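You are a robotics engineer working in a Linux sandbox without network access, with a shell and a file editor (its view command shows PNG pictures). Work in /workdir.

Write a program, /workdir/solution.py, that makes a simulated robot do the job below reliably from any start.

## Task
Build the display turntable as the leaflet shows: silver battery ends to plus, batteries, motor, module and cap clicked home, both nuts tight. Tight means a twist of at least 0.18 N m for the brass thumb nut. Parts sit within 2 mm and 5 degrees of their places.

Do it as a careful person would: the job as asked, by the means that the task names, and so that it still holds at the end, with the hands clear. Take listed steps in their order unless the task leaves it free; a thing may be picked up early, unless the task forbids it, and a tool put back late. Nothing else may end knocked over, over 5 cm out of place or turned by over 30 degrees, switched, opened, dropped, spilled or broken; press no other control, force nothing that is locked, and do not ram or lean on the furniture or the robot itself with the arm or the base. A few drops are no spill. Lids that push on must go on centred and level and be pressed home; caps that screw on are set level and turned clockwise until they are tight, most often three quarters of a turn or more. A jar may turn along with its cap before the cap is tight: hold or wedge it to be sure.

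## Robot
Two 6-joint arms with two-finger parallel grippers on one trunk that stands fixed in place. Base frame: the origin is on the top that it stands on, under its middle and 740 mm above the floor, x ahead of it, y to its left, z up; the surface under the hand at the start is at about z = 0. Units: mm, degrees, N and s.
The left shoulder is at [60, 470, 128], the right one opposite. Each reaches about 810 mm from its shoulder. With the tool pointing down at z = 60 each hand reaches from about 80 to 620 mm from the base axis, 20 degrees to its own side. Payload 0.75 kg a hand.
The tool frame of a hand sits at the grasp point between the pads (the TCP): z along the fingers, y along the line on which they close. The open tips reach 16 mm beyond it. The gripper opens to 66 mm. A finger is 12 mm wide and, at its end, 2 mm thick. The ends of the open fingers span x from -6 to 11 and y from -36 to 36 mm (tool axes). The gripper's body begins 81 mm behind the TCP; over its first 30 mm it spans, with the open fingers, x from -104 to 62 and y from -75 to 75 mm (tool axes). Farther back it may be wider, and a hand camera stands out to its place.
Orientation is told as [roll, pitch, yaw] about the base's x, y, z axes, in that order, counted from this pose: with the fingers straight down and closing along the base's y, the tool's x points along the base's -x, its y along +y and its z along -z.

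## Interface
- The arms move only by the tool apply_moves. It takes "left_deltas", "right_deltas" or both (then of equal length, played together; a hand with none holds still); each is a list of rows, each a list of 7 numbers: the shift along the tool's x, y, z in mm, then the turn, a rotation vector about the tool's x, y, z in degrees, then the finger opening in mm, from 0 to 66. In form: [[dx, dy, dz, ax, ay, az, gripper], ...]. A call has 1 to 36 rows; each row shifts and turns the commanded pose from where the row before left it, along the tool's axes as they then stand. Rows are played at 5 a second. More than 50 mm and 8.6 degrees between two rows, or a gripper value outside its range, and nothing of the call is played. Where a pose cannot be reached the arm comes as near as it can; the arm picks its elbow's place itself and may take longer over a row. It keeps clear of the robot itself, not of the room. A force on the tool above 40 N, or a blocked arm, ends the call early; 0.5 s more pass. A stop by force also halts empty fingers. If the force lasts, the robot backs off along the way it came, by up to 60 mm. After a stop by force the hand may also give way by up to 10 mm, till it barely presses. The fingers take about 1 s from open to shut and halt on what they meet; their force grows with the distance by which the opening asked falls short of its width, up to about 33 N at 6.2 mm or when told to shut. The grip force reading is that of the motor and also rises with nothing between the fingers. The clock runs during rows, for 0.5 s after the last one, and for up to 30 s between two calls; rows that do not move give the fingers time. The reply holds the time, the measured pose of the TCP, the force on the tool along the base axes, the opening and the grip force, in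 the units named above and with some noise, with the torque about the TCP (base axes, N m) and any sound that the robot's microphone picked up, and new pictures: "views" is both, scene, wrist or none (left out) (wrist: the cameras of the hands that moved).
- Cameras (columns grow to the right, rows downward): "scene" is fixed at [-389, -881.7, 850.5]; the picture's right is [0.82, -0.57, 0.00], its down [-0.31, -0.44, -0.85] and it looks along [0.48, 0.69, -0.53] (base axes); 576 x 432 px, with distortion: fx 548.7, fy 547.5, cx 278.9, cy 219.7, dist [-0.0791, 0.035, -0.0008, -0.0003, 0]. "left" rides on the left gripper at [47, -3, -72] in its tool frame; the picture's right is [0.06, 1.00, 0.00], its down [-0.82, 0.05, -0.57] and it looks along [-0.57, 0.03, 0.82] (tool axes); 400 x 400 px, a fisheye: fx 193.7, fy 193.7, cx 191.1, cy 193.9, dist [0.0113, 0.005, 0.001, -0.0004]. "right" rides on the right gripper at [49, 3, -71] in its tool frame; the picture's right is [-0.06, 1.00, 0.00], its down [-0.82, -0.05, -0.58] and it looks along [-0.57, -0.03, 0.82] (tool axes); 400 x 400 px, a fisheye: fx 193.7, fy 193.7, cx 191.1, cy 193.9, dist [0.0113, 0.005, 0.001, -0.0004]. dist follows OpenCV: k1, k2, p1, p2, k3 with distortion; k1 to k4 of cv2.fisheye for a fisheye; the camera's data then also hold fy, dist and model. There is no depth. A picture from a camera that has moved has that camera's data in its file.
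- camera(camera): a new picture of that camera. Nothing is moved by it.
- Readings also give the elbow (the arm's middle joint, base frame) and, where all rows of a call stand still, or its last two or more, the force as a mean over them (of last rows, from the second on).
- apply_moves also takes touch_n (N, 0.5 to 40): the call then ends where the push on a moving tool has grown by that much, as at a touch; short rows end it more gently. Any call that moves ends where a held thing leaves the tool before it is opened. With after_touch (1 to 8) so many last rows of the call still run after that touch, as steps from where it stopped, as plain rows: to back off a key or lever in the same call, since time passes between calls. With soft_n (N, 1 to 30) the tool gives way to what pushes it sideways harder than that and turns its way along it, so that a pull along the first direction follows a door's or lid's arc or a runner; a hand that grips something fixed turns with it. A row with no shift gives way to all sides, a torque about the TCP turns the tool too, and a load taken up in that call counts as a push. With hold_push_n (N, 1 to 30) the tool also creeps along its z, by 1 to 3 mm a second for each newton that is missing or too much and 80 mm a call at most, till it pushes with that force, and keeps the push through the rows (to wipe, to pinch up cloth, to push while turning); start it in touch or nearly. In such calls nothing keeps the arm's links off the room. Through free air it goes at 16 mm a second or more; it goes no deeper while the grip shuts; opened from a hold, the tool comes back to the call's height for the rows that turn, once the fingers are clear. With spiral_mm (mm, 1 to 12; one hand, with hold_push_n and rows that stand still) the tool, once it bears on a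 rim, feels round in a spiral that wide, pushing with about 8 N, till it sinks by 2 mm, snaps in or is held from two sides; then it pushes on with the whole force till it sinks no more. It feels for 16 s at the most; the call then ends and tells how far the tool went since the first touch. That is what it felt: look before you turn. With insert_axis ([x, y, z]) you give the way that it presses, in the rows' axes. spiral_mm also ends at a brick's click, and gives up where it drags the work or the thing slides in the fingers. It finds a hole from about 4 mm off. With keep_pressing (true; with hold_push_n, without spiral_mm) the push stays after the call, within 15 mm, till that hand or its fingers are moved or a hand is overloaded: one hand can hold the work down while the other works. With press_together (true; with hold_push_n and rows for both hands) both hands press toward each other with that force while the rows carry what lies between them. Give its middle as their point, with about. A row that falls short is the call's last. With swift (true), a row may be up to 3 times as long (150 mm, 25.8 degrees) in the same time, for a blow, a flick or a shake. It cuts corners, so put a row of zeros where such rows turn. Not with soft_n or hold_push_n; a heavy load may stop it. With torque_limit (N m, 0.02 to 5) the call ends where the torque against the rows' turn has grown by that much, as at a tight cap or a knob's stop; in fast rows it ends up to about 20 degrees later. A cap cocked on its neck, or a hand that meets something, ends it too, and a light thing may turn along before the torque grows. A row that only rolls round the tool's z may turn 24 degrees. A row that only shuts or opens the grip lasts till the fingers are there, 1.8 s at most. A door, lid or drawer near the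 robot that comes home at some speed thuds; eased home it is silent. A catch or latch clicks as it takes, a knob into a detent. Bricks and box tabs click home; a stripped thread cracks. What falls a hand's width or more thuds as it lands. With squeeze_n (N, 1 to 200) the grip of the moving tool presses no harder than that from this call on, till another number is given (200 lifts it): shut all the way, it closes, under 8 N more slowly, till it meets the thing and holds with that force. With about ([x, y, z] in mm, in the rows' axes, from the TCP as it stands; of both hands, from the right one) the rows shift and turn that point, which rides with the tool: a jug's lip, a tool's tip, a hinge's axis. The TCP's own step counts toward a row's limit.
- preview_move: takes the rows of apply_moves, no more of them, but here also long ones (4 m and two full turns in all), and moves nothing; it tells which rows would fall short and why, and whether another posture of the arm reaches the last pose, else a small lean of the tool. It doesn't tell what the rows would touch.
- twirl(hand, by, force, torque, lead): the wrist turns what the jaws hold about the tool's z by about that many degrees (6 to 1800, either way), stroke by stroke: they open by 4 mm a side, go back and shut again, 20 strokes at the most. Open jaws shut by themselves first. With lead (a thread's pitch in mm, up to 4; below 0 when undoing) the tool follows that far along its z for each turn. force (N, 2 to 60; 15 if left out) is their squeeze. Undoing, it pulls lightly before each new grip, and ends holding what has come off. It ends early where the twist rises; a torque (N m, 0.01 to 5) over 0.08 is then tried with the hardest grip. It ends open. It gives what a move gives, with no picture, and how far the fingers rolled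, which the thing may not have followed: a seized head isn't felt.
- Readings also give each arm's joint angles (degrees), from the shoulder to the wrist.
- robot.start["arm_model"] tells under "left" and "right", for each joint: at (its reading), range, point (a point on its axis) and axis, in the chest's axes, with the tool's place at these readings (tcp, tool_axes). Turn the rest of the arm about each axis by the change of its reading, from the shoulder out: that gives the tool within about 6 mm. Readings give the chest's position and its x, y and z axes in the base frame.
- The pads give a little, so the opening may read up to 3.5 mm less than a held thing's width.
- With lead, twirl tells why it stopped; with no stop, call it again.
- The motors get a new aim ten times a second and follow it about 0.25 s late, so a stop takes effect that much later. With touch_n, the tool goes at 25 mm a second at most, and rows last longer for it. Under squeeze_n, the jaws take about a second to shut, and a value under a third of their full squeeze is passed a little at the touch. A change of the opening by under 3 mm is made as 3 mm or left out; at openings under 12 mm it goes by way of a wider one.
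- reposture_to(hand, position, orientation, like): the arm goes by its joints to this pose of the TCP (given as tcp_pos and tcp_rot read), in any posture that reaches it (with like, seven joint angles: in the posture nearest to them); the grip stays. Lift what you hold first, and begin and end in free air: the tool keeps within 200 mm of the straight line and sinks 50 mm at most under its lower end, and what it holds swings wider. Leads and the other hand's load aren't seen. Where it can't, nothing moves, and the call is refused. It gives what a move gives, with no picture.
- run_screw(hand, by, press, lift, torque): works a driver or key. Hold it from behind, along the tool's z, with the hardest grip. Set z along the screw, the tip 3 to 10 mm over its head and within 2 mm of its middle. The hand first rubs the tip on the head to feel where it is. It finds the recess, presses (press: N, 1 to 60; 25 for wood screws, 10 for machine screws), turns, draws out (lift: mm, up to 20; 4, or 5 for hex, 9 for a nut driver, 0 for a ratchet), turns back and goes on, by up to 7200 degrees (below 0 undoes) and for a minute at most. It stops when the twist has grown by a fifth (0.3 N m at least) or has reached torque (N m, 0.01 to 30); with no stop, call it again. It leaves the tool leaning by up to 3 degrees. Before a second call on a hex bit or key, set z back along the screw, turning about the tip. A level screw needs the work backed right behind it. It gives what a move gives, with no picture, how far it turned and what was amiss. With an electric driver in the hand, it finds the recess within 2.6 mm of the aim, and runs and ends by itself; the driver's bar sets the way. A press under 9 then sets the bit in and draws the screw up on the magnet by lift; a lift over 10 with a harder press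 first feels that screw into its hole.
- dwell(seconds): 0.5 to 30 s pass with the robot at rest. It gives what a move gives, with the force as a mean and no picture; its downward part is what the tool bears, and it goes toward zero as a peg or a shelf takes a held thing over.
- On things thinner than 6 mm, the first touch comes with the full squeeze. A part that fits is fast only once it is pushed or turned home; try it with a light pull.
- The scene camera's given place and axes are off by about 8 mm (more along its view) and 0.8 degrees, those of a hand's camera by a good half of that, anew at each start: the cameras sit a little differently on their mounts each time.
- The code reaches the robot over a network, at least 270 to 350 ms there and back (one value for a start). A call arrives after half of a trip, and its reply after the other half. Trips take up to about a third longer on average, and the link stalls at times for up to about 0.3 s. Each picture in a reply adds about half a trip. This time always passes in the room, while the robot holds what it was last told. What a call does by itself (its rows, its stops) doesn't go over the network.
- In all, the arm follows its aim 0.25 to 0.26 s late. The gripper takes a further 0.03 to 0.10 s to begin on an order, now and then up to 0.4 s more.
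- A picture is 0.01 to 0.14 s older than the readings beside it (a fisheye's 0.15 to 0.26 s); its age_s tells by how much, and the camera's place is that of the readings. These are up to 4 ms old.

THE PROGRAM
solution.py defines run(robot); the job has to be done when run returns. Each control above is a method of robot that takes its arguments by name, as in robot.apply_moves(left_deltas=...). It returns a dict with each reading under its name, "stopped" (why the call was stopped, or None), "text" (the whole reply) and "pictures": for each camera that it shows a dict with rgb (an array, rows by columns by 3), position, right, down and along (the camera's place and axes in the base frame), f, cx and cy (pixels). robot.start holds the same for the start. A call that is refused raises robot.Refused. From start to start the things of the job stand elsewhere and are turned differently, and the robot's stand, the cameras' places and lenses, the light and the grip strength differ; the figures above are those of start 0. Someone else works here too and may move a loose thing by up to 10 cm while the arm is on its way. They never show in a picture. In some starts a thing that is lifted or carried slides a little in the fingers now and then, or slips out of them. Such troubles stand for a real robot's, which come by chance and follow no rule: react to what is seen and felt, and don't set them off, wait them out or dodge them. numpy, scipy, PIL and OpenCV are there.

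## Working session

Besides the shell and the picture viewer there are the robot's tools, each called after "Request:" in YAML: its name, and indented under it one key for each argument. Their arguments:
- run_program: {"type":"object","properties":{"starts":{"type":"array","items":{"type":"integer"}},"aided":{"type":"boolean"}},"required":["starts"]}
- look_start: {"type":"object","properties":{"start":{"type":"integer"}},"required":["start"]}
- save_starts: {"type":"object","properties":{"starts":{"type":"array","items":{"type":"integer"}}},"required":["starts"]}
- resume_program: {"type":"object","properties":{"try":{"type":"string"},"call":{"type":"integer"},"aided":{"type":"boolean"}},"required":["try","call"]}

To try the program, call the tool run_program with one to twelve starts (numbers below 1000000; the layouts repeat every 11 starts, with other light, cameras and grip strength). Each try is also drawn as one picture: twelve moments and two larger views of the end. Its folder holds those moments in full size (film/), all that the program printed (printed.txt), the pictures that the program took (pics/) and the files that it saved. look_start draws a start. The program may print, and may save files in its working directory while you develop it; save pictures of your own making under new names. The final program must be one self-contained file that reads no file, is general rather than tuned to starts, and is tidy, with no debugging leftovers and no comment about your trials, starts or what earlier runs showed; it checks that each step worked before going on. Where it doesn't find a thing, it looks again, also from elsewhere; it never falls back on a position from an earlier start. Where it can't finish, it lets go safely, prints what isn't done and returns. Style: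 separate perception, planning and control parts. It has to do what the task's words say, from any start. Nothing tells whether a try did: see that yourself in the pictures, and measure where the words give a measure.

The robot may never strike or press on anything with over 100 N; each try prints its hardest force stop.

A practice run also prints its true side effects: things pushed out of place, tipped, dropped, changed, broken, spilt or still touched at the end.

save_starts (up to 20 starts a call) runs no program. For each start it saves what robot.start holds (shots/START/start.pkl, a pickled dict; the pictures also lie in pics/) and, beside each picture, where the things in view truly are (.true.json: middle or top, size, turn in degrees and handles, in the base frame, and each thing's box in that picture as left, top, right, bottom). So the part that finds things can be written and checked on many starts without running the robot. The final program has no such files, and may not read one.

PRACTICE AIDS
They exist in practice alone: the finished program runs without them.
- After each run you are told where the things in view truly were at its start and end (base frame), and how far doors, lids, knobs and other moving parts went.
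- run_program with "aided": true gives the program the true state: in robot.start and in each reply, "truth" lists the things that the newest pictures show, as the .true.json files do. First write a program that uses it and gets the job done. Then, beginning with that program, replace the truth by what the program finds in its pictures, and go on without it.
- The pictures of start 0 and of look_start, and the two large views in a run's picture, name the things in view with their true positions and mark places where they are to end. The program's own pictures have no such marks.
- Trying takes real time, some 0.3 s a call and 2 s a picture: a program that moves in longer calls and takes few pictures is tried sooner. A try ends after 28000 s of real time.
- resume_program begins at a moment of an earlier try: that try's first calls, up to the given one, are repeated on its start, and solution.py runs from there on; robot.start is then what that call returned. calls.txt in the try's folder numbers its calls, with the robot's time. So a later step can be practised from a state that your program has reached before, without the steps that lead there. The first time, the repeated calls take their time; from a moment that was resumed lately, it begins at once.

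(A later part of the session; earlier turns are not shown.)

```bash
cd /workdir && cat > dev/brief.sh <<'EOF'
#!/bin/bash
# brief.sh RUN FROMSTEP TOSTEP [keep]: log with only the last glides of each descent
awk -v a=$2 -v b=$3 '/^STEP/{on=($2>=a && $2<=b)} on' $(ls -d /workdir/runs/$1*)/out.txt | sed 's/np.float64//g' | awk -v K=${4:-2} '/glide/{n++; buf[n]=$0; next} {if(n){for(i=n-K+1;i<=n;i++) if(i>0) print buf[i]}; n=0; print}' | cut -c1-${5:-170}
EOF
chmod +x dev/brief.sh; dev/brief.sh 038_start33 0 2 | head -130
```

```text
STEP 0 battery call 45 sim 172.70 wall 118.09 cpu 18.10
  inspect left [('battery', [183.9, 283.7, 9.3], 0, (0.39)), ('motor', [219.6, 338.9, 9.4], 0, (0.63)), ('ball', [244.7, 297.1, 10.7], 0, (0.57)), ('ball', [258.4, 227.3,
  strays [([187.0, 282.0, 4.0], 8, (0.2)), ([187.0, 282.0, 4.0], 8, (0.2)), ([186.0, 282.0, 4.0], 8, (0.2))]
PLAN battery left 0.72 (6.0, 14) None
  track [-2.21 -0.5  -0.04  0.   -0.08  6.59] 0.27 0.10627164 119
TROUBLE the battery has moved
  inspect left [('battery', [196.9, 255.0, 9.4], 0, (0.68)), ('nut', [178.5, 187.0, 9.9], 0, (0.75)), ('motor', [220.0, 338.7, 8.4], 0, (0.63)), ('ball', [259.2, 226.3, 1
  strays [([197.0, 255.0, 9.0], 1, (0.7)), ([197.0, 255.0, 9.0], 1, (0.7)), ([197.0, 255.0, 9.0], 1, (0.7))]
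TROUBLE the battery is not where it was seen
  inspect left [('battery', [196.8, 254.9, 9.6], 0, (0.68)), ('motor', [219.4, 338.7, 9.5], 0, (0.57)), ('ball', [257.9, 226.0, 10.8], 0, (0.72)), ('ball', [244.9, 295.8,
PLAN battery left 1.16 (7.0, 14) None
  track [ 0.2   0.14 -0.04 -0.   -0.27 -0.32] 0.72 0.72 119
     glide [0.22 0.27 1.03] [0.06 0.01 0.13] [ 0.6 -1.1  3.2] 0 
     glide [0.22 0.27 0.43] [0.06 0.01 0.13] [-0.4 -1.   4.7] 0 
  track [ 0.29 -0.15 -0.28  0.    0.31  0.35] 0.67 0.67 119
  miss [ 0.06 -0.31  0.52] [-0.07 -0.84  3.05]
  closed 12.70 [ 0.89 -1.37  3.24]
  inhand [ 0.06 -0.12  0.04 -0.02 -1.17 -0.09] 0.59 0.61
    pic 109 held [ 0.36  0.05 20.91] tilt 1.13 w 12.70 [([333.0, 166.0, 71.0], 5)] ERR left battery| -0.20 0.62 -1.57 0.61 -0.21
  chassis [-0.07 -0.04  0.1  -0.06  0.02  0.04] 0.63 318
     glide [ 0.17  0.23 10.97] [-0.28  0.12 -0.18] [ 0.9 -1.2  3.2] 0 
     glide [0.03 0.5  8.6 ] [-0.09  0.23 -0.17] [-0.1  0.3  2.1] 0 
  at [0.03 0.5  8.6 ]
     glide [0.   0.55 4.28] [-0.27  0.02 -0.19] [0.8 0.4 6. ] 0 
     glide [0.14 0.42 3.77] [-0.37 -0.09 -0.2 ] [0.8 0.  8.4] 0.29 
  down 3.77 
     push 6.00 [0.14 0.46 3.38] [-0.27 -0.08 -0.1 ] [-1.2  2.2  6.4] 
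     push 11.00 [-0.28  0.63 -0.38] [-0.08  0.22 -0.07] [ 1.2 -2.3  8. ] snap
  chassis [-0.04  0.05 -0.06 -0.05  0.04 -0.15] 0.69 1204
  seated [-0.74 -0.3   0.7   0.    0.48 -0.16] 0.68 1.00 206
STEP 1 battery call 129 sim 312.70 wall 192.59 cpu 31.07
  inspect left [('battery', [204.4, 522.3, -0.7], 1, (0.71))]
PLAN battery left 24.55 (28.0, 49.5) (array([115., 165.,   0.]), 0.0)
  track [ 0.06  0.12  0.07 -0.    0.   -0.1 ] 0.66 0.66 106
     glide [0.29 0.92 0.62] [0.45 0.17 0.32] [1.2 0.6 3.5] 0 
     glide [0.31 0.71 0.23] [0.41 0.09 0.36] [1.4 3.8 7. ] 0.08 
  track [-0.24  0.03 -0.05 -0.    0.15 -0.01] 0.76 0.76 106
  miss [0.41 0.49 0.23] [-0.23  1.18  4.83]
  !! 224 ['stopped in row 2 (left hand): the force on the tool passed its limit at 40 N (the readings are from after the stop); the commanded pose is now the measured one
TROUBLE the left arm stopped: stopped in row 2 (left hand): the force on the tool passed its limit at 40 N (the readings are from after the stop); the commanded pose is n
  inspect left [('battery', [206.9, 520.9, 0.1], 0, (0.67))]
PLAN battery left 25.41 (27.0, 49.5) (array([115., 165.,   0.]), 0.0)
  track [ 0.05  0.2  -0.01  0.   -0.03 -0.54] 0.63 0.63 106
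     glide [-0.17  0.37  0.9 ] [ 0.09 -0.16 -0.16] [0.7 0.5 3.4] 0 
     glide [ 0.    0.48 -0.03] [-0.3  -0.29 -0.02] [-0.2  0.2 10.1] 0 
  track [-0.33  0.12 -0.15 -0.    0.09  0.83] 0.75 0.75 106
  miss [0.03 0.04 0.39] [-1.15 -0.46  9.38]
  closed 49.90 [-0.42  1.39  5.55]
  inhand [-0.11  0.9  -0.38  5.2  -0.07  0.14] 0.19 0.20
    pic 341 held [-3.69  0.41 21.49] tilt 1.32 w 49.90 [([120.0, 163.0, 39.0], 27)] 
     glide [-0.1   0.    2.11] [ 0. -0.  0.] [-0.4 -1.2  3.3] 0 
     glide [-0.    0.2   1.61] [ 0. -0.  0.] [ 0.1 -0.4  7.1] 0.30 
  inspect left [('battery', [115.6, 163.6, 0.1], 0, (0.69)), ('module', [150.5, 119.0, 5.3], 22, (0.66)), ('nut', [178.5, 186.3, 9.4], 0, (0.79))]
PLAN battery left 5.11 (14.0, 14) None
  track [ 0.61  0.   -0.   -0.    0.13  0.13] 0.66 0.66 119
     glide [0.12 0.33 1.28] [-0.35  0.31 -0.31] [ 0.  -1.   2.1] 0 
     glide [0.15 0.34 0.09] [-0.29  0.22 -0.31] [ 0.2 -0.7  4. ] 0 
  track [-0.19 -0.16 -0.29 -0.   -0.57  0.48] 0.70 0.70 117
  miss [ 0.14 -0.25  0.15] [ 0.28 -1.15  3.11]
  closed 12.70 [ 0.39 -0.59  3.83]
  inhand [-0.04  0.03 -0.11 -0.05 -0.2  -0.23] 0.77 0.78
    pic 371 held [ 4.18 -0.   21.2 ] tilt 1.30 w 12.70 [([295.0, 167.0, 69.0], 10)] ERR left battery| 0.12 0.23 -0.78 -0.23 -0.12
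  chassis [ 0.01  0.05 -0.23 -0.02  0.03  0.17] 0.71 335
     glide [ 0.19 -0.65 10.88] [-0.26 -0.08 -0.2 ] [ 1.2 -0.1  3.9] 0 
     glide [ 0.09 -0.44  9.78] [-0.26 -0.08 -0.2 ] [ 1.  -1.   2.8] 0 
  at [ 0.09 -0.44  9.78]
     glide [0.43 0.15 6.1 ] [-0.05 -0.17 -0.33] [ 0.1 -0.2  4.6] 0 
     glide [0.43 0.45 5.5 ] [-0.05 -0.17 -0.33] [-1.2  0.7  5.9] 0.20 
  down 5.50 
     push 6.00 [0.18 0.48 4.52] [ 0.04 -0.07 -0.2 ] [-2.2  4.   6.3] 
     push 11.00 [-0.3   0.52  2.14] [ 0.13  0.13 -0.05] [ 0.8 -1.4  7.8] 
     push 11.00 [-0.4   0.39  0.34] [ 0.03  0.12 -0.05] [ 1.1 -0.6  9.7] snap
  chassis [ 0.26 -0.47  0.3  -0.02 -0.04 -0.02] 0.68 1073
  seated [-0.79 -0.17 -0.94  0.    0.66  0.01] 0.66 1.00 216
STEP 2 module call 391 sim 574.30 wall 324.20 cpu 45.43
  inspect left [('module', [150.8, 119.3, 5.7], 23, (0.67)), ('nut', [178.6, 186.6, 8.7], 0, (0.79)), ('ball', [174.4, 22.5, 10.3], 0, (0.57))]
PLAN module left 2.57 (14.0, 18) None
  track [-0.04 -0.3   0.07 -0.12 -0.17  0.02] 0.75 0.75 112
     glide [0.03 1.14 2.76] [0.17 0.11 0.07] [0.3 1.2 3.3] 0 
     glide [-0.04  0.69 -0.91] [ 0.39  0.05 -0.03] [-0.4  1.9  3.5] 0 
  track [ 0.35  0.06  0.03 -0.1  -0.48 -0.15] 0.70 0.70 108
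  miss [-0.71  0.84 -0.82] [0.04 1.68 2.43]
  closed 17.30 [-0.78  2.2   0.89]
  inhand [-0.22 -0.11  0.09  0.02  0.64 -0.05] 0.69 0.68
    pic 407 held [ 3.15 -0.04 20.8 ] tilt 1.12 w 17.30 [([369.0, 127.0, 67.0], 2)] ERR left module| -0.44 0.51 -1.09 0.51 -0.44
  chassis [-0.16  0.72 -0.19 -0.03 -0.03 -0.08] 0.70 290
     glide [ 0.78 -0.29  9.13] [ 0.13 -0.3   0.21] [ 2.2 -1.9  3.1] 0 
     glide [ 0.47 -0.19  8.33] [ 0.12 -0.3   0.01] [ 1.1 -0.3  2.3] 0 
  at [ 0.47 -0.19  8.33]
     glide [-0.3  -1.23  5.35] [ 0.01 -0.11 -0.04] [-0.4  0.5  5.4] 0 
     glide [-0.2  -1.37  5.05] [-0.09 -0.11  0.06] [ 0.4  0.3 10. ] 0.50 
  down 5.05 
     push 6.00 [-0.3  -1.37  5.05] [-0.09 -0.11  0.06] [-2.5  2.9  8.2] 
     push 11.00 [-0.31 -0.93  4.55] [ 0.01 -0.11 -0.14] [-0.4 -0.5 11.4] 
     push 16.00 [-0.31 -0.59  3.86] [ 0.11 -0.1  -0.24] [ 2.  -1.9 16.1] 
     push 21.00 [-0.2   0.36 -0.82] [ 0.5   0.12 -0.18] [ 1.  -2.2 16.6] snap
  chassis [ 0.05 -0.23 -0.03 -0.03 -0.04  0.06] 0.69 922
  seated [-0.47 -0.13 -1.28 -0.65  0.68  0.31] 0.73 1.00 236
```

```bash
cd /workdir && wc -l src/*.py && cat src/70_builder.py
```

```text
    26 src/00_head.py
     8 src/05_log.py
   318 src/10_geometry.py
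    98 src/15_chain.py
   186 src/20_kit.py
   109 src/25_workplace.py
   327 src/30_perception.py
   293 src/35_finding.py
   301 src/40_planning.py
   253 src/50_control.py
   225 src/60_crew.py
   397 src/70_builder.py
  2541 total
class Handler:
    """Picks parts up, brings them to places and lets them go."""

    # Where to try, from the aim, when a part does not go on; how to turn one with a square hole.
    PECKS = [shift(*step) for step in (0 * X, 0 * X, *(1.5 * circle(6)[[0, 3, 1, 4, 2, 5]]))]
    TWISTS = [spin(angle) for angle in (0, 0, 13, -13, 26, -26, 39, -39)]
    PUSHING = 33.0  # N

    def __init__(self, crew, scout):
        self.crew, self.scout = crew, scout
        self.origin = None  # where the last part was picked up

    @property
    def workplace(self):
        return self.crew.workplace

    def pick(self, arm, part, grip):
        kind, workplace = part.kind, self.workplace
        workplace.mishaps.append(part.pose @ grip)
        hover = within_reach(workplace, arm, moved(part.pose @ grip, 45 * way_out(part, grip)))
        opening = widest_opening(workplace, hover, kind.span(grip), (30, 20, 14, 9), part)
        if not track(part, self.crew.travel(arm, hover, opening, look=True)):
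            raise Trouble(f"the {kind.name} has moved")
        self._straddle(arm, part, grip)
        before, opening = inverse(arm.hand) @ part.pose, arm.opening
        arm.set_opening(0)
        pictures = [arm.look()]
        log("  closed", arm.width, arm.force)
        if not -3.5 < arm.width - kind.span(grip) < 1.5:
            arm.set_opening(opening)
            raise Trouble(f"the fingers missed the {kind.name}")
        workplace.forget(part)
        arm.load, arm.held, self.origin = kind, squared_up(kind, before), part.pose
        pictures.append(arm.rise(30, look=True))
        arm.check_hold()
        arm.held = find_grasp(kind, arm.held, pictures)
        workplace.mishaps.pop()

    def _straddle(self, arm, part, grip):
        """Brings the open fingers down on both sides of a part."""
        for _ in range(3):
            goal, way = part.pose @ grip, way_out(part, grip)
            opening = widest_opening(self.workplace, goal, part.kind.span(grip), (16, 12, 9), part)
            arm.go(moved(goal, 22 * way), opening, stride=14)
            arm.approach(goal, PAD, 15, 0, way)
            is_there = track(part, arm.look(), between_fingers=True)
            miss = arm.miss(part.pose @ grip, PAD) @ arm.hand[:3, :3]
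            log("  miss", miss, arm.force)
            if is_there and (abs(miss) < (1.8, 3.5, 2.5)).all():
                return
            arm.rise(22, way=way)
            if not is_there:
                raise Trouble(f"the {part.kind.name} has moved")
        raise Trouble(f"the fingers do not get down to the {part.kind.name}")

    @staticmethod
    def has_slid(arm, picture):
        """Looks at the load, and once more if it seems to have slid; notes how it sits now."""
        arm.check_hold()
        if find_slide(arm.load, arm.held, [picture]) is None:
            return False
        held = find_slide(arm.load, arm.held, [picture, arm.rise(15, look=True)])
        if held is not None:
            log("  SLID", gap(arm.held, held))
            arm.held = held
        return held is not None

    def bring(self, arm, targets, height):
        """Takes the load to some height over one of these poses; returns that one, and a picture."""
        for _ in range(3):
            hands = [target @ inverse(arm.held) for target in targets]
            goal = easiest(self.workplace, arm, hands, arm.span + 4, slack=2.0)[1]
            if goal is None:
                raise Trouble(f"the {arm.load.name} cannot be put there as it is held")
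            target = goal @ arm.held
            picture = self.crew.travel(arm, within_reach(self.workplace, arm, moved(goal, height * Z)), look=True)
            if not self.has_slid(arm, picture):
                break
        return target, picture

    def put_down(self, arm, targets):
        """Sets the load down on the bench at one of these poses."""
        target, _ = self.bring(arm, targets, 26)
        arm.approach(target @ inverse(arm.held), arm.held[:3, 3], 18, 4)
        self.let_down(arm)

    def let_down(self, arm):
        """Lowers the load where it is till something bears it, and lets it go."""
        skin = carry(arm.hand @ arm.held, arm.load.shape.skin)
        drop = (skin[:, 2] - self.workplace.floor(skin)).min()
        arm.heard = ""
        arm.descend(moved(arm.hand, -drop * Z), arm.held[:3, 3], -6, steering=0, stride=2)
        part = Part(arm.load, arm.hand @ arm.held)
        self.release(arm)
        self.workplace.note([part])

    def release(self, arm):
        opening = widest_opening(self.workplace, arm.hand, arm.span, (16, 12, 9, 6))
        arm.load = None
        arm.relax()
        arm.set_opening(opening)
        arm.rise(30)

    def insert(self, arm, seat, standing_off=0.0):
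        """Puts the load into its seat on the chassis, or on it if it stands off by so much.

        Tells whether it was felt to go in; else it has slipped from the fingers over its seat.
        """
        kind, workplace = arm.load, self.workplace
        hover = kind.guide + kind.overhang + 24
        for peck in self.TWISTS if kind is PLATTER else self.PECKS:
            target, picture = self.bring(arm, turns_of(workplace.chassis @ seat @ peck, kind.symmetry), hover)
            tried = inverse(workplace.chassis) @ target
            if kind is not PLATE and not self.scout.check_chassis([picture], [(kind.shape, picture.hand @ arm.held)]):
                raise Misfit("the chassis is not where it was")
            target, is_in = workplace.chassis @ tried, False
            with suppress(Stopped):
                is_in = self._line_up(arm, target, hover - 8) and self._enter(arm, target, standing_off)
            if is_in or arm.has_lost_load():
                self.release(arm)
                return is_in
            arm.rise(max(hover - (arm.hand @ arm.held - target)[2, 3], 2))
        raise Misfit(f"the {kind.name} does not go into its place")

    @staticmethod
    def _line_up(arm, target, height):
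        """Brings the load down to just over what it goes on; tells whether it is in line there."""
        goal, point, guide = target @ inverse(arm.held), arm.held[:3, 3], arm.load.guide
        for _ in range(3):
            arm.approach(goal, point, height, guide + 1.5)
            log("  at", -arm.miss(goal, point))
            if length(arm.miss(goal, point)[:2]) < 1.1:
                return True
            arm.rise(height - guide + 3)
        return False

    def _enter(self, arm, target, standing_off):
        """Lets the load down, and pushes it if it has to click; tells whether it went on."""
        kind, goal, point = arm.load, target @ inverse(arm.held), arm.held[:3, 3]
        height = arm.descend(goal, point, -3.5 if kind.clicks else standing_off - 3, steering=0, stride=2)
        log("  down", height, arm.heard)
        if arm.has_lost_load():
            return False
        if not kind.clicks:
            return height < max(standing_off + 2.2, 4.5)
        if height < kind.guide + 1:
            with suppress(Stopped):
                arm.push(goal, point, self.PUSHING)
        return "snap" in arm.heard or -arm.miss(goal, point)[2] < 1.5

    def press_home(self, arm, kind, seat):
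        """Presses a part that stands in its seat with the shut fingertips; tells whether it is home."""
        crown = self.workplace.chassis @ seat @ shift(*kind.crown)
        hands = [turned @ spin(90) @ pitch(lean) @ pose(POINTING_DOWN) @ shift(*-Fingers.TIP)
                 for turned in turns_of(crown, 2 if kind.length else 24) for lean in LEANS[:5]]
        goal = easiest(self.workplace, arm, hands, 0, slack=2.0)[1]
        if goal is None:
            raise Trouble(f"the {kind.name} cannot be pressed")
        self.crew.travel(arm, within_reach(self.workplace, arm, moved(goal, (kind.guide + 24) * Z)), 0)
        with suppress(Stopped):
            arm.approach(goal, Fingers.TIP, kind.guide + 16, -3)
            arm.push(goal, Fingers.TIP, self.PUSHING)
        height = -arm.miss(goal, Fingers.TIP)[2]
        arm.relax()
        arm.rise(25)
        return "snap" in arm.heard or height < 1.5


class NutDriver:
    """Turns a thumb nut down its stud with the wrist, and tight."""

    STROKE = 300.0       # degrees
    SINKS = 0.8          # mm a stroke
    START = 6.0          # mm over the plate, where the thread takes the nut
    TIGHT = 0.31         # N m as read; a third of it is the wrist's own friction
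    AMPLE = 0.36
    GRIP = np.array([0.0, 0.0, Fingers.TIP_Z + NUT.tips])  # the nut's underside, from the tool

    def __init__(self, crew, scout, seat):
        self.crew, self.scout, self.seat = crew, scout, seat
        self.arm = crew.nearest(self.foot)

    @property
    def foot(self):
        return carry(self.crew.workplace.chassis, self.seat[:3, 3])

    def drive(self):
        self.run_down(np.clip(self.height(), 0.3, self.START))
        twist = self.tighten()
        if self.height() > 2.5 or twist < self.TIGHT:
            raise Trouble("the nut is not tight")
        return True

    def height(self):
        """How far the nut stands over the plate."""
        error = self.scout.seat_error(self.arm, NUT, self.seat, play=self.START)
        if error is None:
            raise Trouble("the nut is not to be seen on its stud")
        return error[2]

    def hand_at(self, height, roll):
        return aimed(self.arm, self.foot + height * Z, self.GRIP, roll)

    def come_down(self, height, roll):
        arm, goal = self.arm, self.hand_at(height, roll)
        hover = within_reach(self.crew.workplace, arm, moved(goal, 26 * Z))
        self.crew.travel(arm, hover, NUT.width + 14)
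        arm.approach(goal, self.GRIP, 16, 1)

    def grip(self, height):
        arm = self.arm
        for _ in range(3):
            goal = self.hand_at(height, roll_of(arm, arm.hand))
            if length(arm.miss(goal, self.GRIP)) > 1.2:
                arm.align(goal, self.GRIP)
        log("  grip", -arm.miss(goal, self.GRIP))
        arm.set_opening(0)
        if not -3.5 < arm.width - NUT.width < 1.5:
            self.let_go()
            raise Trouble("the fingers missed the nut")
        arm.bear_down(arm.hand, self.GRIP, 3)

    def let_go(self):
        self.arm.relax(NUT.width + 9)

    def run_down(self, height):
        """Turns the nut till it meets resistance."""
        arm = self.arm
        self.come_down(height, self.STROKE / 2)
        for _ in range(12):
            self.grip(height)
            try:
                arm.roll(self.STROKE, rate=23 if height > 2 else 12, torque_limit=0.08)
            except Stopped:
                log("  snug", height, carry(arm.hand, self.GRIP) - self.foot, arm.joints[5], arm.torque[2], arm.width)
                self.let_go()
                return arm.rise(20)
            log("  stroke", height, carry(arm.hand, self.GRIP) - self.foot, arm.joints[5], arm.torque[2], arm.width)
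            self.let_go()
            height = max(height - self.SINKS, 0.3)
            arm.roll(-self.STROKE)
        arm.rise(20)
        raise Trouble("the nut does not run down its thread")

    def tighten(self):
        """Short twists, since the hand rolls off a nut that no longer turns; returns the hardest."""
        arm, hardest = self.arm, 0.0
        self.come_down(0.3, 30)
        for _ in range(4):
            self.grip(0.3)
            for _ in range(3):
                arm.roll(5, rate=3, still=0)
                log("  twist", arm.torque[2], (arm.aim - arm.joints) @ arm.chain.clockwise, carry(arm.hand, self.GRIP) - self.foot, arm.width)
                hardest = max(hardest, arm.torque[2])
            self.let_go()
            if hardest > self.AMPLE:
                break
        arm.rise(20)
        return hardest


class Builder:
    """Works through the leaflet, step by step."""

    def __init__(self, robot):
        self.crew = Crew(robot)
        self.scout = Scout(self.crew)
        self.handler = Handler(self.crew, self.scout)
        self.steps = list(LEAFLET)

    @property
    def workplace(self):
        return self.crew.workplace

    def build(self):
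        self.scout.get_bearings()
        self.scout.survey()
        while self.steps:
            self.install(*self.steps[0])
            self.steps.pop(0)

    def install(self, kind, seat):
        if kind is PLATTER:
            seat = seat @ self.persist(self.scout.shaft_turn, 3)
        seat = self.persist(lambda: self.deliver(kind, seat), 12)
        if kind is NUT:
            self.persist(NutDriver(self.crew, self.scout, seat).drive, 3)
        self.workplace.add_built(Part(kind, self.workplace.chassis @ seat))

    def persist(self, action, attempts):
        """Repeats an action till it returns a result."""
        last = None
        for _ in range(attempts):
            try:
                result = action()
                if result is not None:
                    return result
            except Trouble as trouble:
                print(f"Trying again: {trouble}.")
                log("TROUBLE", trouble)
                last = trouble
                self.empty_hands()
                if isinstance(trouble, Misfit):
                    self.scout.find_chassis_again()
        raise last or Trouble("a part does not get nearer to its seat")

    def deliver(self, kind, seat):
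        """Takes a part toward its seat; once it is there, returns the pose it has on the chassis."""
        arm, part = self.choose(kind, seat)
        part = self.scout.inspect(arm, part)
        targets = turns_of(self.workplace.chassis @ seat, kind.symmetry)
        way = plan_delivery(self.workplace, arm, self.crew.arms, part, targets)
        log("PLAN", kind.name, arm.side, way.cost, way.grip is not None and (angle_between(way.grip[:3, 2], -Z) // 1, kind.span(way.grip)), way.stopovers and (way.stopovers[0][:3, 3], tilt_of(way.stopovers[0])))
        if way.grip is None:
            raise Trouble(f"no way to grip the {kind.name} is free")
        self.handler.pick(arm, part, way.grip)
        if way.stopovers:
            return self.handler.put_down(arm, way.stopovers)
        play = NutDriver.START if kind is NUT else 0.0
        return self.confirm(arm, kind, seat, play, self.handler.insert(arm, seat, play))

    def confirm(self, arm, kind, seat, play, went_in):
        """Looks whether a part is in its seat, and presses it home if it has not clicked.

        Returns its pose on the chassis. One that was felt to go in, and is not found to have
        strayed, is taken to be in.
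        """
        has_clicked = kind.clicks and "snap" in arm.heard
        is_home = has_clicked or not kind.clicks
        for _ in range(3):
            with suppress(Trouble):
                error = self.scout.seat_error(arm, kind, seat, play)
                if error is not None and not is_home:
                    is_home = self.handler.press_home(arm, kind, seat)
                elif error is not None and kind.tolerates(error):
                    return seat @ levelled(nudge(error)) if kind.is_large else seat
        log("NOT SEATED?")
        if not has_clicked:
            place = self.workplace.chassis @ seat
            self.scout.look_around(kind, place[:3, 3])
            parts = [part for part in self.workplace.candidates(kind) if part.score > 0.45]
            seated = [part for part in parts if kind.tolerates(gap(place, part.pose))]
            if not seated and (not went_in or len(parts) == self.workplace.needed(kind)):
                raise Trouble(f"the {kind.name} has not stayed in its seat")
        print(f"The pictures do not confirm that the {kind.name} is in its seat.")
        return seat

    def choose(self, kind, seat):
        """The arm and the part that suit a step best."""
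        for _ in range(2):
            if not self.workplace.candidates(kind):
                self.scout.hunt(kind)
        pairs = [(arm, part) for part in self.workplace.candidates(kind) for arm in self.crew.arms]
        if not pairs:
            raise Trouble(f"no {kind.name} is to be seen")
        targets = turns_of(self.workplace.chassis @ seat, kind.symmetry)

        def cost(pair):
            arm, part = pair
            direct = plan_carry(self.workplace, arm, part, targets, 2 * RELAY_COST).cost
            return min(direct, RELAY_COST + 1 + length(part.position - arm.chain.shoulder) / 200)

        return min(pairs, key=cost)

    def empty_hands(self):
        """After a trouble: puts down a part that is still held, and looks where a lost one fell."""
        for arm in self.crew.arms:
            spots = free_spots(self.workplace, Part(arm.load, arm.hand), [arm])[:3] if arm.load else []
            for targets in [*(turns_of(spot, 24) for spot in spots), [self.handler.origin]]:
                if arm.load and not arm.has_lost_load():
                    with suppress(Trouble):
                        self.handler.put_down(arm, targets)
            if arm.has_lost_load():
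                kind, below = arm.load, (arm.hand @ arm.held)[:3, 3] * (X + Y)
                log("LOST", arm.load.name, arm.hand[:3, 3], carry(inverse(self.workplace.chassis), below))
                arm.load = None
                self.scout.look_around(kind, below + BOARD_TOP * Z)
            elif arm.load:
                self.handler.let_down(arm)

    def withdraw(self):
        with suppress(Trouble):
            self.empty_hands()
        for arm in self.crew.arms:
            with suppress(Trouble):
                self.crew.park(arm)


def run(robot):
    builder = Builder(robot)
    try:
        builder.build()
    except (Trouble, robot.Refused) as trouble:
        print(f"Stopped: {trouble}.")
        print("Not done:", ", ".join(kind.name for kind, _ in builder.steps))
    if builder.workplace:
        builder.withdraw()
```

```bash
cd /workdir && cat src/00_head.py src/05_log.py src/50_control.py src/60_crew.py
```

```text
"""Builds the display turntable.

The file has five parts: geometry, the kit and its workplace, perception, planning and control.
"""

import copy
import itertools
from contextlib import suppress
from dataclasses import dataclass
from functools import cached_property, lru_cache

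import cv2
import numpy as np
from scipy.spatial.transform import Rotation


class Trouble(Exception):
    """A step did not work out."""


class Misfit(Trouble):
    """A part and its seat do not meet; the chassis may not be where it was."""


class Stopped(Trouble):
    """The robot ended a move early."""
_LOG = []


def log(*words):
    np.set_printoptions(precision=2, suppress=True, linewidth=200)
    if not _LOG:
        _LOG.append(open("out.txt", "w"))
    print(*(f"{w:.2f}" if isinstance(w, float) else w for w in words), file=_LOG[0], flush=True)
# =====================================================================================
# Control
# =====================================================================================

class Arm:
    """One arm with its hand. Poses are true ones, as far as the calibration knows them.

    The joints are springs with friction: each stays put while the motor's aim is within a dead
    band. A turn of the aim also shakes the wrist a little, so the last of a way is made of shifts.
    """

    STIFFNESS = np.array([90.0, 250.0, 220.0, 45.0, 86.0, 20.0]) * RAD  # N m per degree
    BORNE = 5.5  # N: an upward force that is more than the joints' friction

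    def __init__(self, robot, side):
        self.robot, self.side = robot, side
        self.chain = Chain(robot.start, side)
        self.heard = ""
        self._take(robot.start)
        self._forget_aim()
        self.load = self.held = None  # the kind of part in the hand, and its pose there
        self.opening = float(np.clip(self.width, 0, 66))
        mount = inverse(self.chain.forward(self.joints)) @ camera_pose(robot.start["pictures"][side])
        self.calibration = Calibration(self.chain, mount)

    # ---- state

    @property
    def hand(self):
        return self.calibration.hand(self.joints)

    def _take(self, reply):
        side = self.side
        rotation = Rotation.from_euler("xyz", reply[side + "_tcp_rot"], degrees=True).as_matrix()
        coarse = np.array(reply[side + "_joint angles"], float)[JOINTS]
        tool = self.chain.base @ pose(rotation @ POINTING_DOWN, reply[side + "_tcp_pos"])
        self.joints = self.chain.refine(tool, coarse)
        self.width = reply[side + "_gripper_width"]
        self.force = np.array(reply.get(side + "_mean force") or reply[side + "_force"], float)
        self.torque = np.array(reply[side + "_torque"], float)
        self.heard += str(reply.get("heard") or "")
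        self.reply = reply

    def _forget_aim(self):
        """After a stop the motors' aim is only known to be about where the arm is."""
        self.aim, self.knows_aim = self.chain.holding(self.joints), False

    def miss(self, goal, point):
        """The way from a point of the tool to where it would be at that pose."""
        return carry(goal, point) - carry(self.hand, point)

    @property
    def span(self):
        """The load's width between the jaws."""
        return self.load.span(inverse(self.held))

    def has_lost_load(self):
        return self.load is not None and self.width < 0.5 * self.span

    def check_hold(self):
        if self.has_lost_load():
            raise Trouble(f"the {self.load.name} has slipped out")

    def picture(self):
        return Picture(self.reply["pictures"][self.side], self.joints, self.width, self.calibration)

    def solve(self, frame, seed=None):
        """The readings at which the hand truly is at that pose, or None if out of reach."""
        joints = self.chain.inverse(frame, None if seed is None else seed + self.calibration.zeros)
        if joints is None:
            return None
        joints = joints - self.calibration.zeros
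        low, high = self.chain.limits.T
        return joints if ((joints > low + 3) & (joints < high - 3)).all() else None

    def jacobian(self, point):
        return self.chain.jacobian(self.joints + self.calibration.zeros, point)[0]

    # ---- calls to the robot

    def play(self, aims, opening=None, still=1, look=False):
        """Sends the motors' aim through these joint angles; returns a picture if asked to."""
        self.opening = self.opening if opening is None else float(np.clip(opening, 0, 66))
        steps, here, frame = [], self.aim, self.chain.forward(self.aim)
        for aim in aims:
            whole = gap(frame, self.chain.forward(aim))
            count = int(max(length(whole[:3]) / 44, length(whole[3:]) / 7.8, abs(aim - here).max() / 7.8)) + 1
            for joints in np.linspace(here, aim, count + 1)[1:]:
                step = gap(frame, self.chain.forward(joints))
                steps.append(np.r_[step[:3].round(1), step[3:].round(2)])  # as the robot rounds them
                frame = frame @ nudge(steps[-1])
            here = aim
        self._send(steps + [np.zeros(6)] * still, self.chain.refine(frame, here), look)
        return self.picture() if look else None

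    def roll(self, angle, rate=23.0, still=1, **options):
        """Turns the last joint alone, by at most `rate` degrees a row; clockwise is positive."""
        count = int(abs(angle) / rate) + 1
        stride = round(angle / count, 2)
        aim = self.chain.refine(self.chain.forward(self.aim) @ spin(count * stride),
                                self.aim + count * stride * self.chain.clockwise)
        self._send([np.r_[0, 0, 0, stride * Z]] * count + [np.zeros(6)] * still, aim, **options)

    def _send(self, steps, aim, look=False, **options):
        rows = [[*map(float, step), self.opening] for step in steps]
        for first in range(0, len(rows), 36):
            views = "wrist" if look and first + 36 >= len(rows) else "none"
            self._take(self.robot.apply_moves(
                **{self.side + "_deltas": rows[first:first + 36]}, views=views, **options))
            if self.reply["stopped"] or "short" in self.reply["text"]:
                self._forget_aim()
                raise Stopped(f"the {self.side} arm stopped: {self.reply['stopped'] or 'out of reach'}")
        self.aim = aim

    def reposture(self, joints):
        """Goes to these joint angles in a way that leaves the motors' aim exactly known."""
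        tool = inverse(self.chain.base) @ self.chain.forward(joints)
        angles = Rotation.from_matrix(tool[:3, :3] @ POINTING_DOWN).as_euler("xyz", degrees=True)
        self._take(self.robot.reposture_to(
            hand=self.side, position=tool[:3, 3].tolist(), orientation=angles.tolist(),
            like=np.insert(joints, 2, 0.0).tolist()))
        self.aim, self.knows_aim = np.array(joints), True

    def meets_own_body(self, frame):
        """Asks the robot whether a pose close to the arm's pedestal is barred."""
        inward = (self.chain.shoulder - frame[:3, 3]) * (X + Y)
        joints = self.solve(moved(frame, 4 * unit(inward))) if length(inward) < 235 else None
        if joints is None:
            return False
        row = [*map(float, gap(self.chain.forward(self.aim), self.chain.forward(joints))), 66.0]
        return "no clear posture" in self.robot.preview_move(**{self.side + "_deltas": [row]})["text"]

    def set_opening(self, opening):
        self.play([], opening, still=2)

    def look(self):
        return self.play([], still=2, look=True)

    # ---- free moves

    def route(self, stops, stride=28.0):
        """Joint angles along a smooth way round the shoulder through these poses, or None."""
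        way = [self.joints]
        for stop in stops:
            start, end = way[-1], self.solve(stop)
            if end is None:
                return None
            ends = [self.calibration.hand(q)[:3, 3] - self.chain.shoulder for q in (start, end)]
            polar = np.array([(length(v[:2]), heading(v) * RAD, v[2]) for v in ends])
            count = int(max(length(ends[1] - ends[0]) / stride, abs(end - start)[3:].max() / 6.5)) + 1
            for even in np.arange(1, count + 1) / count:
                share = even - 0.6 * np.sin(2 * np.pi * even) / (2 * np.pi) * (count > 3)
                radius, bearing, height = polar[0] + share * (polar[1] - polar[0])
                blend = start + share * (end - start)
                position = self.chain.shoulder + (radius * np.cos(bearing), radius * np.sin(bearing), height)
                joints = self.solve(pose(self.calibration.hand(blend)[:3, :3], position), blend)
                way.append(blend if joints is None else joints)
        return way[1:]

    def follow(self, way, opening=None, look=False):
        return self.play([self.chain.holding(joints) for joints in way], opening, 3 if look else 1, look)

    def go(self, goal, opening=None, look=False, stride=28.0):
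        way = self.route([goal], stride)
        if way is None:
            raise Trouble(f"the {self.side} arm cannot reach {goal[:3, 3].round()}")
        return self.follow(way, opening, look)

    def rise(self, height, look=False, way=Z):
        """Lifts the hand in a straight line, as far as the arm reaches."""
        start, zeros, joints, aims = self.hand, self.calibration.zeros, self.joints, []
        for up in np.linspace(0, height, int(height / 8) + 2)[1:]:
            higher = moved(start, up * way)
            if self.chain.stretch(higher) > 0.993:
                break
            joints = self.chain.refine(higher, joints + zeros) - zeros
            aims.append(self.chain.holding(joints, joints - self.joints))
        return self.play(aims, still=3 if look else 1, look=look)

    # ---- fine moves

    def align(self, goal, point):
        """Turns all joints so that the hand, and above all a point of it, comes to a pose close by.

        They are left ready to go on downward.
        """
        twist = turn_of(goal[:3, :3] @ self.hand[:3, :3].T)
        motion = np.linalg.solve(self.jacobian(point), np.r_[self.miss(goal, point), twist])
        sinking = np.linalg.solve(self.jacobian(point), np.r_[-10 * Z, 0, 0, 0]) * (0, 1, 1, 0, 0, 0)
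        self.play([self.chain.holding(self.joints + motion, way) for way in (motion, motion, sinking)])

    def glide(self, step, point):
        """Moves a point of the tool by a small step, without a turn of the aim.

        The waist's aim is taken across its dead band for that, or else to the middle of it.
        The straighter the arm is, the less of a step along it is made at once.
        """
        swing, command = self.jacobian(point)[:3, 0], self.chain.forward(self.aim)
        lead = (command - self.chain.forward(self.joints))[:3, 3] @ unit(swing)
        aside, radial = step @ unit(swing), np.cross(unit(swing), Z)
        most = 12 * (1 - self.chain.stretch(command))
        step = step + radial * (np.clip(step @ radial, -most, most) - step @ radial)
        if abs(aside) < 0.25:
            slack = -lead - aside
        else:
            slack = np.sign(aside) * max(self.chain.WAIST_FRICTION * length(swing) - np.sign(aside) * lead, 0)
        self.play([self.chain.refine(moved(command, step + slack * unit(swing)), self.aim)])

    def descend(self, goal, point, height, steering=0.55, stride=2.5, way=Z):
        """Lets a point of the tool sink to some height over its place, unless something bears it.

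        `steering` is the share of its error beside that way up that each step makes good.
        Returns the height that it is at.
        """
        miss, lag = self.miss(goal, point), 0.0
        while -miss[2] > height + 0.6 and "snap" not in self.heard:
            down = np.clip(-miss[2] - height, 1.2, stride)
            self.glide(steering * (miss - miss[2] * way) - down * way, point)
            before, miss = miss, self.miss(goal, point)
            shortfall = 0.4 * down - (miss - before)[2]
            lag = max(lag + shortfall, 0)
            log("     glide", -miss, turn_of(self.hand[:3, :3] @ goal[:3, :3].T), self.force, lag, self.heard)
            if lag > 3.4 or (shortfall > 0 and self.force[2] > self.BORNE):
                break
        return -miss[2]

    def approach(self, goal, point, start, end, way=Z):
        """Lines the hand up at one height over a pose, and comes down to another."""
        self.heard = ""
        self.align(moved(goal, start * way), point)
        return self.descend(goal, point, end, way=way)

    def relax(self, opening=None):
        self.play([self.chain.holding(self.joints)], opening, still=1 if opening is None else 2)

    def bear_down(self, goal, point, force):
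        """Has a point of the tool push straight down and give way sideways, turned as at that pose."""
        jacobian = self.jacobian(point)
        upright = np.linalg.solve(jacobian, np.r_[0, 0, 0, turn_of(goal[:3, :3] @ self.hand[:3, :3].T)])
        lead = jacobian[2] * -force / (1000 * RAD * self.STIFFNESS)
        sinking = np.linalg.solve(jacobian, np.r_[-Z, 0, 0, 0])
        self.play([self.chain.holding(self.joints + upright, sinking) + lead])

    def push(self, goal, point, limit):
        """Pushes down ever harder, till something clicks or it holds against that force."""
        force, stalled, height = 6.0, 0, -self.miss(goal, point)[2]
        while stalled < 2 and height > -4.5 and "snap" not in self.heard:
            self.bear_down(goal, point, force)
            before, height = height, -self.miss(goal, point)[2]
            log("     push", force, -self.miss(goal, point), turn_of(self.hand[:3, :3] @ goal[:3, :3].T), self.force, self.heard)
            if before - height < 1.0:
                stalled += force >= limit
                force = min(force + 5, limit)
class Crew:
    """Both arms in the workplace: one works while the other keeps out of its way."""

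    def __init__(self, robot):
        self.arms = [Arm(robot, side) for side in ("left", "right")]
        self.workplace = None

    def nearest(self, point):
        return min(self.arms, key=lambda arm: length(point - arm.chain.shoulder))

    def get_clear(self, arm, opening):
        """Lifts a hand till it is in free air, with its fingers as they are and at that opening."""
        widest = max(opening, arm.width)
        heights = np.arange(0, 121, 15)
        height = next((up for up in heights if loaded_clearance(
            self.workplace, arm, moved(arm.hand, up * Z), widest) > (4 if arm.knows_aim else 15)), heights[-1])
        if height:
            arm.rise(height)
        if not arm.knows_aim:
            arm.reposture(arm.aim)

    def move(self, arm, goal, opening=None, look=False):
        opening = arm.opening if opening is None else opening
        self.get_clear(arm, opening)
        return arm.follow(plan_travel(self.workplace, arm, goal, opening), opening, look)

    def park(self, arm):
        if length((arm.hand - rest_pose(arm))[:3, 3]) > 50:
            self.move(arm, rest_pose(arm))

    def travel(self, arm, goal, opening=None, look=False):
        for other in self.arms:
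            if other is not arm:
                self.park(other)
        return self.move(arm, goal, opening, look)

    def view(self, arm, point, offset, roll, lean=(0, 0, 0)):
        """A list with a picture of a point, or an empty one if the arm cannot get there."""
        hand = viewpoint(self.workplace, arm, point, np.array(offset, float), roll, np.array(lean, float))
        try:
            return [] if hand is None else [self.travel(arm, hand, 66, look=True)]
        except Trouble as trouble:
            log("  no view", trouble)
            return []

    def close_views(self, arm, point, distance):
        """Pictures of a point from two sides, with the hand about so far from it."""
        roll = np.clip(roll_of(arm, arm.hand), -90, 90)
        offsets = [(30, 0, distance), (0, 0, distance - 15)] if distance > 100 else [(0, 0, distance), (10, 0, distance - 15)]
        pictures = self.view(arm, point, offsets[0], roll)
        for side in (-np.copysign(1, roll), np.copysign(1, roll)):
            if len(pictures) < 2:
                pictures += self.view(arm, point, offsets[1], roll + 85 * side)
        if not pictures:
            raise Trouble(f"the {arm.side} arm gets no view of {point.round()}")
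        return pictures


class Scout:
    """Takes the cameras round the workplace and keeps the knowledge of it up to date."""

    # Views of the chassis that tell most about an arm: roll, distance and lean.
    CALIBRATION_VIEWS = [(0, 150, (0, 0, 0)), (70, 140, (0, 0, 0)), (140, 140, (0, 0, 0)),
                         (30, 170, (0, 14, 0)), (0, 130, (20, 0, 0)), (0, 130, (-20, 0, 0)),
                         (-30, 120, (0, -24, 0)), (-70, 140, (0, 0, 0)), (-140, 140, (0, 0, 0))]

    def __init__(self, crew):
        self.crew = crew
        self.staggers = itertools.cycle((0.0, 1.0, -1.0, 0.5))

    @property
    def workplace(self):
        return self.crew.workplace

    def get_bearings(self):
        """Calibrates both arms on the chassis and gives them one frame."""
        left, right = self.crew.arms
        for arm in (left, right):
            self._learn_fingers(arm, arm.picture())
            arm.reposture(arm.solve(rest_pose(arm)))
        for arm in (right, left):
            self._calibrate(arm)
        right.chain.relocate(left.calibration.chassis @ inverse(right.calibration.chassis))

    @staticmethod
    def _learn_fingers(arm, picture):
        fit = find_fingers(picture)
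        if fit:
            arm.calibration.add_fingers(picture, fit)
            arm.calibration.solve()

    def _calibrate(self, arm):
        calibration, side = arm.calibration, np.sign(arm.chain.shoulder[1])
        self._learn_fingers(arm, arm.play([], 66, still=3, look=True))
        for x, y in ((340, 90), (330, 20), (260, 60), (400, 160), (260, 160)):
            hand = aimed(arm, np.array([x, y * side, BOARD_TOP]), (35, 0, 200), 25 * side)
            while arm.chain.stretch(hand) > 0.97:
                hand = moved(hand, -10 * outward(arm, hand[:3, 3]))
            picture = arm.go(hand, look=True)
            fit = search_chassis(picture, chassis_guesses(picture))
            if fit:
                break
        else:
            raise Trouble(f"the {arm.side} hand's camera does not find the chassis")
        calibration.add_chassis(picture, fit)
        calibration.solve()
        for roll, distance, lean in self.CALIBRATION_VIEWS:
            self.crew.workplace = Workplace(calibration.chassis)
            for picture in self.crew.view(arm, carry(calibration.chassis, DECK * Z), (35, 0, distance), roll, lean):
                if not calibration.finger_views:
                    self._learn_fingers(arm, picture)
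                    picture.locate(calibration)
                fit = (search_chassis(picture, [calibration.chassis])
                       or search_chassis(picture, chassis_guesses(picture)))
                if fit:
                    calibration.add_chassis(picture, fit)
                    calibration.solve()
        log("calibrated", arm.side, calibration.values, len(calibration.chassis_views), len(calibration.finger_views))
        if len(calibration.chassis_views) < 4 or not calibration.finger_views:
            raise Trouble(f"the {arm.side} arm could not be calibrated")
        self.crew.workplace = Workplace(calibration.chassis)
        if arm.side == "right":
            self.crew.park(arm)

    def survey(self):
        """Looks over the whole bench for the parts that are still needed; returns the pictures."""
        stagger = next(self.staggers)
        points, pictures = survey_points(self.workplace, stagger), []
        for arm in self.crew.arms:
            share = [point for point in points if self.crew.nearest(point) is arm]
            for point in share[::1 if arm.side == "left" else -1]:
                pictures += self.crew.view(arm, point, (20, 0, 155), 60 * stagger)
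        self.workplace.loose = []
        self.workplace.note(take_stock(self.workplace, pictures, [kind for kind, _ in LEAFLET]))
        log("SURVEY", len(pictures), [(p.kind.name, p.position.round().tolist(), round(p.score, 2)) for p in self.workplace.loose])
        return pictures

    def hunt(self, kind):
        """Searches the whole bench for a kind of part, however it lies."""
        pictures = self.survey()
        if not self.workplace.candidates(kind):
            self.workplace.note(find_strays(self.workplace, kind, pictures))

    def look_around(self, kind, point):
        """Searches the surroundings of a point for a kind of part, however it lies."""
        arm, pictures = self.crew.nearest(point), []
        for roll in (-110, 0, 110):
            pictures += self.crew.view(arm, point, (-10, 0, 125), roll)
        self.workplace.note(take_stock(self.workplace, pictures, [kind]))
        if sum(part.score > 0.45 for part in self.workplace.candidates(kind)) < self.workplace.needed(kind):
            self.workplace.note(find_strays(self.workplace, kind, pictures, point))

    def inspect(self, arm, part):
        """Takes a close look at a part and its neighbours; returns the part as it is now."""
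        workplace, kind, spot = self.workplace, part.kind, part.middle
        pictures = self.crew.close_views(arm, part.position + kind.height * Z, kind.viewing_distance)
        kinds = {other.kind for other in workplace.loose if length(other.middle - spot) < 220}
        found = take_stock(workplace, pictures, kinds, spot)
        log("  inspect", arm.side, [(p.kind.name, p.position.round(1).tolist(), round(tilt_of(p.pose)), round(p.score, 2)) for p in found])

        def is_it(other):
            return other.kind is kind and length((other.middle - spot)[:2]) < 30

        workplace.forget(part)
        workplace.note([other for other in found if not is_it(other)])
        same = list(filter(is_it, found))
        score = max((other.score for other in same), default=0)
        if score < 0.55 and not (same and kind is BALL):
            same += [stray for stray in find_strays(workplace, kind, pictures, spot) if stray.score > score + 0.06]
        best = max(same, key=lambda other: other.score, default=None)
        if best:
            workplace.note([best])
        elif not any(other.kind is kind or other.overlaps(part) for other in found) and part.score > 0.45:
            self.look_around(kind, spot)
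        if not best or not is_it(best):
            raise Trouble(f"the {kind.name} is not where it was seen")
        if kind is PLATTER:
            best.pose = best.pose @ square_turn(SQUARE_HOLE, best.pose, pictures)
        if kind is CAP and best.has_tumbled:
            self._tell_ends(arm, best, pictures)
        return best

    def _tell_ends(self, arm, part, pictures):
        """Finds out which end of a part that has tumbled is the underside."""
        reverse, away = shift(0, 0, part.kind.height) @ pose(turn(X * 180)), outward(arm, part.position)
        if tilt_of(part.pose) < 115:
            part.pose = part.pose @ reverse if part.pose[:3, 2] @ away < 0 else part.pose
            pictures = self.crew.view(arm, part.position, (-25, 0, 35), wrap(heading(part.pose[:3, 2]) - heading(away)))
        if not any(shows_hole(part, picture) for picture in pictures):
            part.pose = part.pose @ reverse

    def check_chassis(self, pictures, hiders=()):
        """Follows small shifts of the chassis; tells whether it may still be about where it was."""
        fit = refit_chassis(self.workplace, pictures, hiders)
        if fit.score > 0.42 and fit.points > 120:
            self.workplace.move_chassis(fit.pose)
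        return fit.score > 0.22 or fit.points < 200

    def find_chassis_again(self):
        centre = carry(self.workplace.chassis, DECK * Z)
        for picture in self.crew.view(self.crew.nearest(centre), centre, (35, 0, 190), 0):
            fit = search_chassis(picture, [self.workplace.chassis, *chassis_guesses(picture)])
            if fit:
                self.workplace.move_chassis(levelled(fit.pose))

    def seat_error(self, arm, kind, seat, play=0.0):
        """The six-vector by which a part is off its seat, or None if a close look does not show it there.

        `play` is how far over the seat it may stand.
        """
        top = carry(self.workplace.chassis @ seat, kind.height * Z)
        pictures = self.crew.close_views(arm, top, kind.viewing_distance)
        if not kind.is_large:
            self.check_chassis(pictures, [(kind.shape, self.workplace.chassis @ seat)])
        fit = find_in_seat(self.workplace, kind, seat, pictures, play)
        return gap(self.workplace.chassis @ seat, fit.pose) if fit.score > 0.3 else None

    def shaft_turn(self):
        """How the square that takes the platter is turned on the chassis."""
        gear = next(part for part in self.workplace.built if part.kind is RED)
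        top = carry(gear.pose, 48 * Z)
        pictures = self.crew.close_views(self.crew.nearest(top), top, 32)
        self.check_chassis(pictures)
        square = gear.pose @ square_turn(SQUARE_SHAFT, gear.pose, pictures)
        return spin(heading((inverse(self.workplace.chassis) @ square)[:3, 0]))
```

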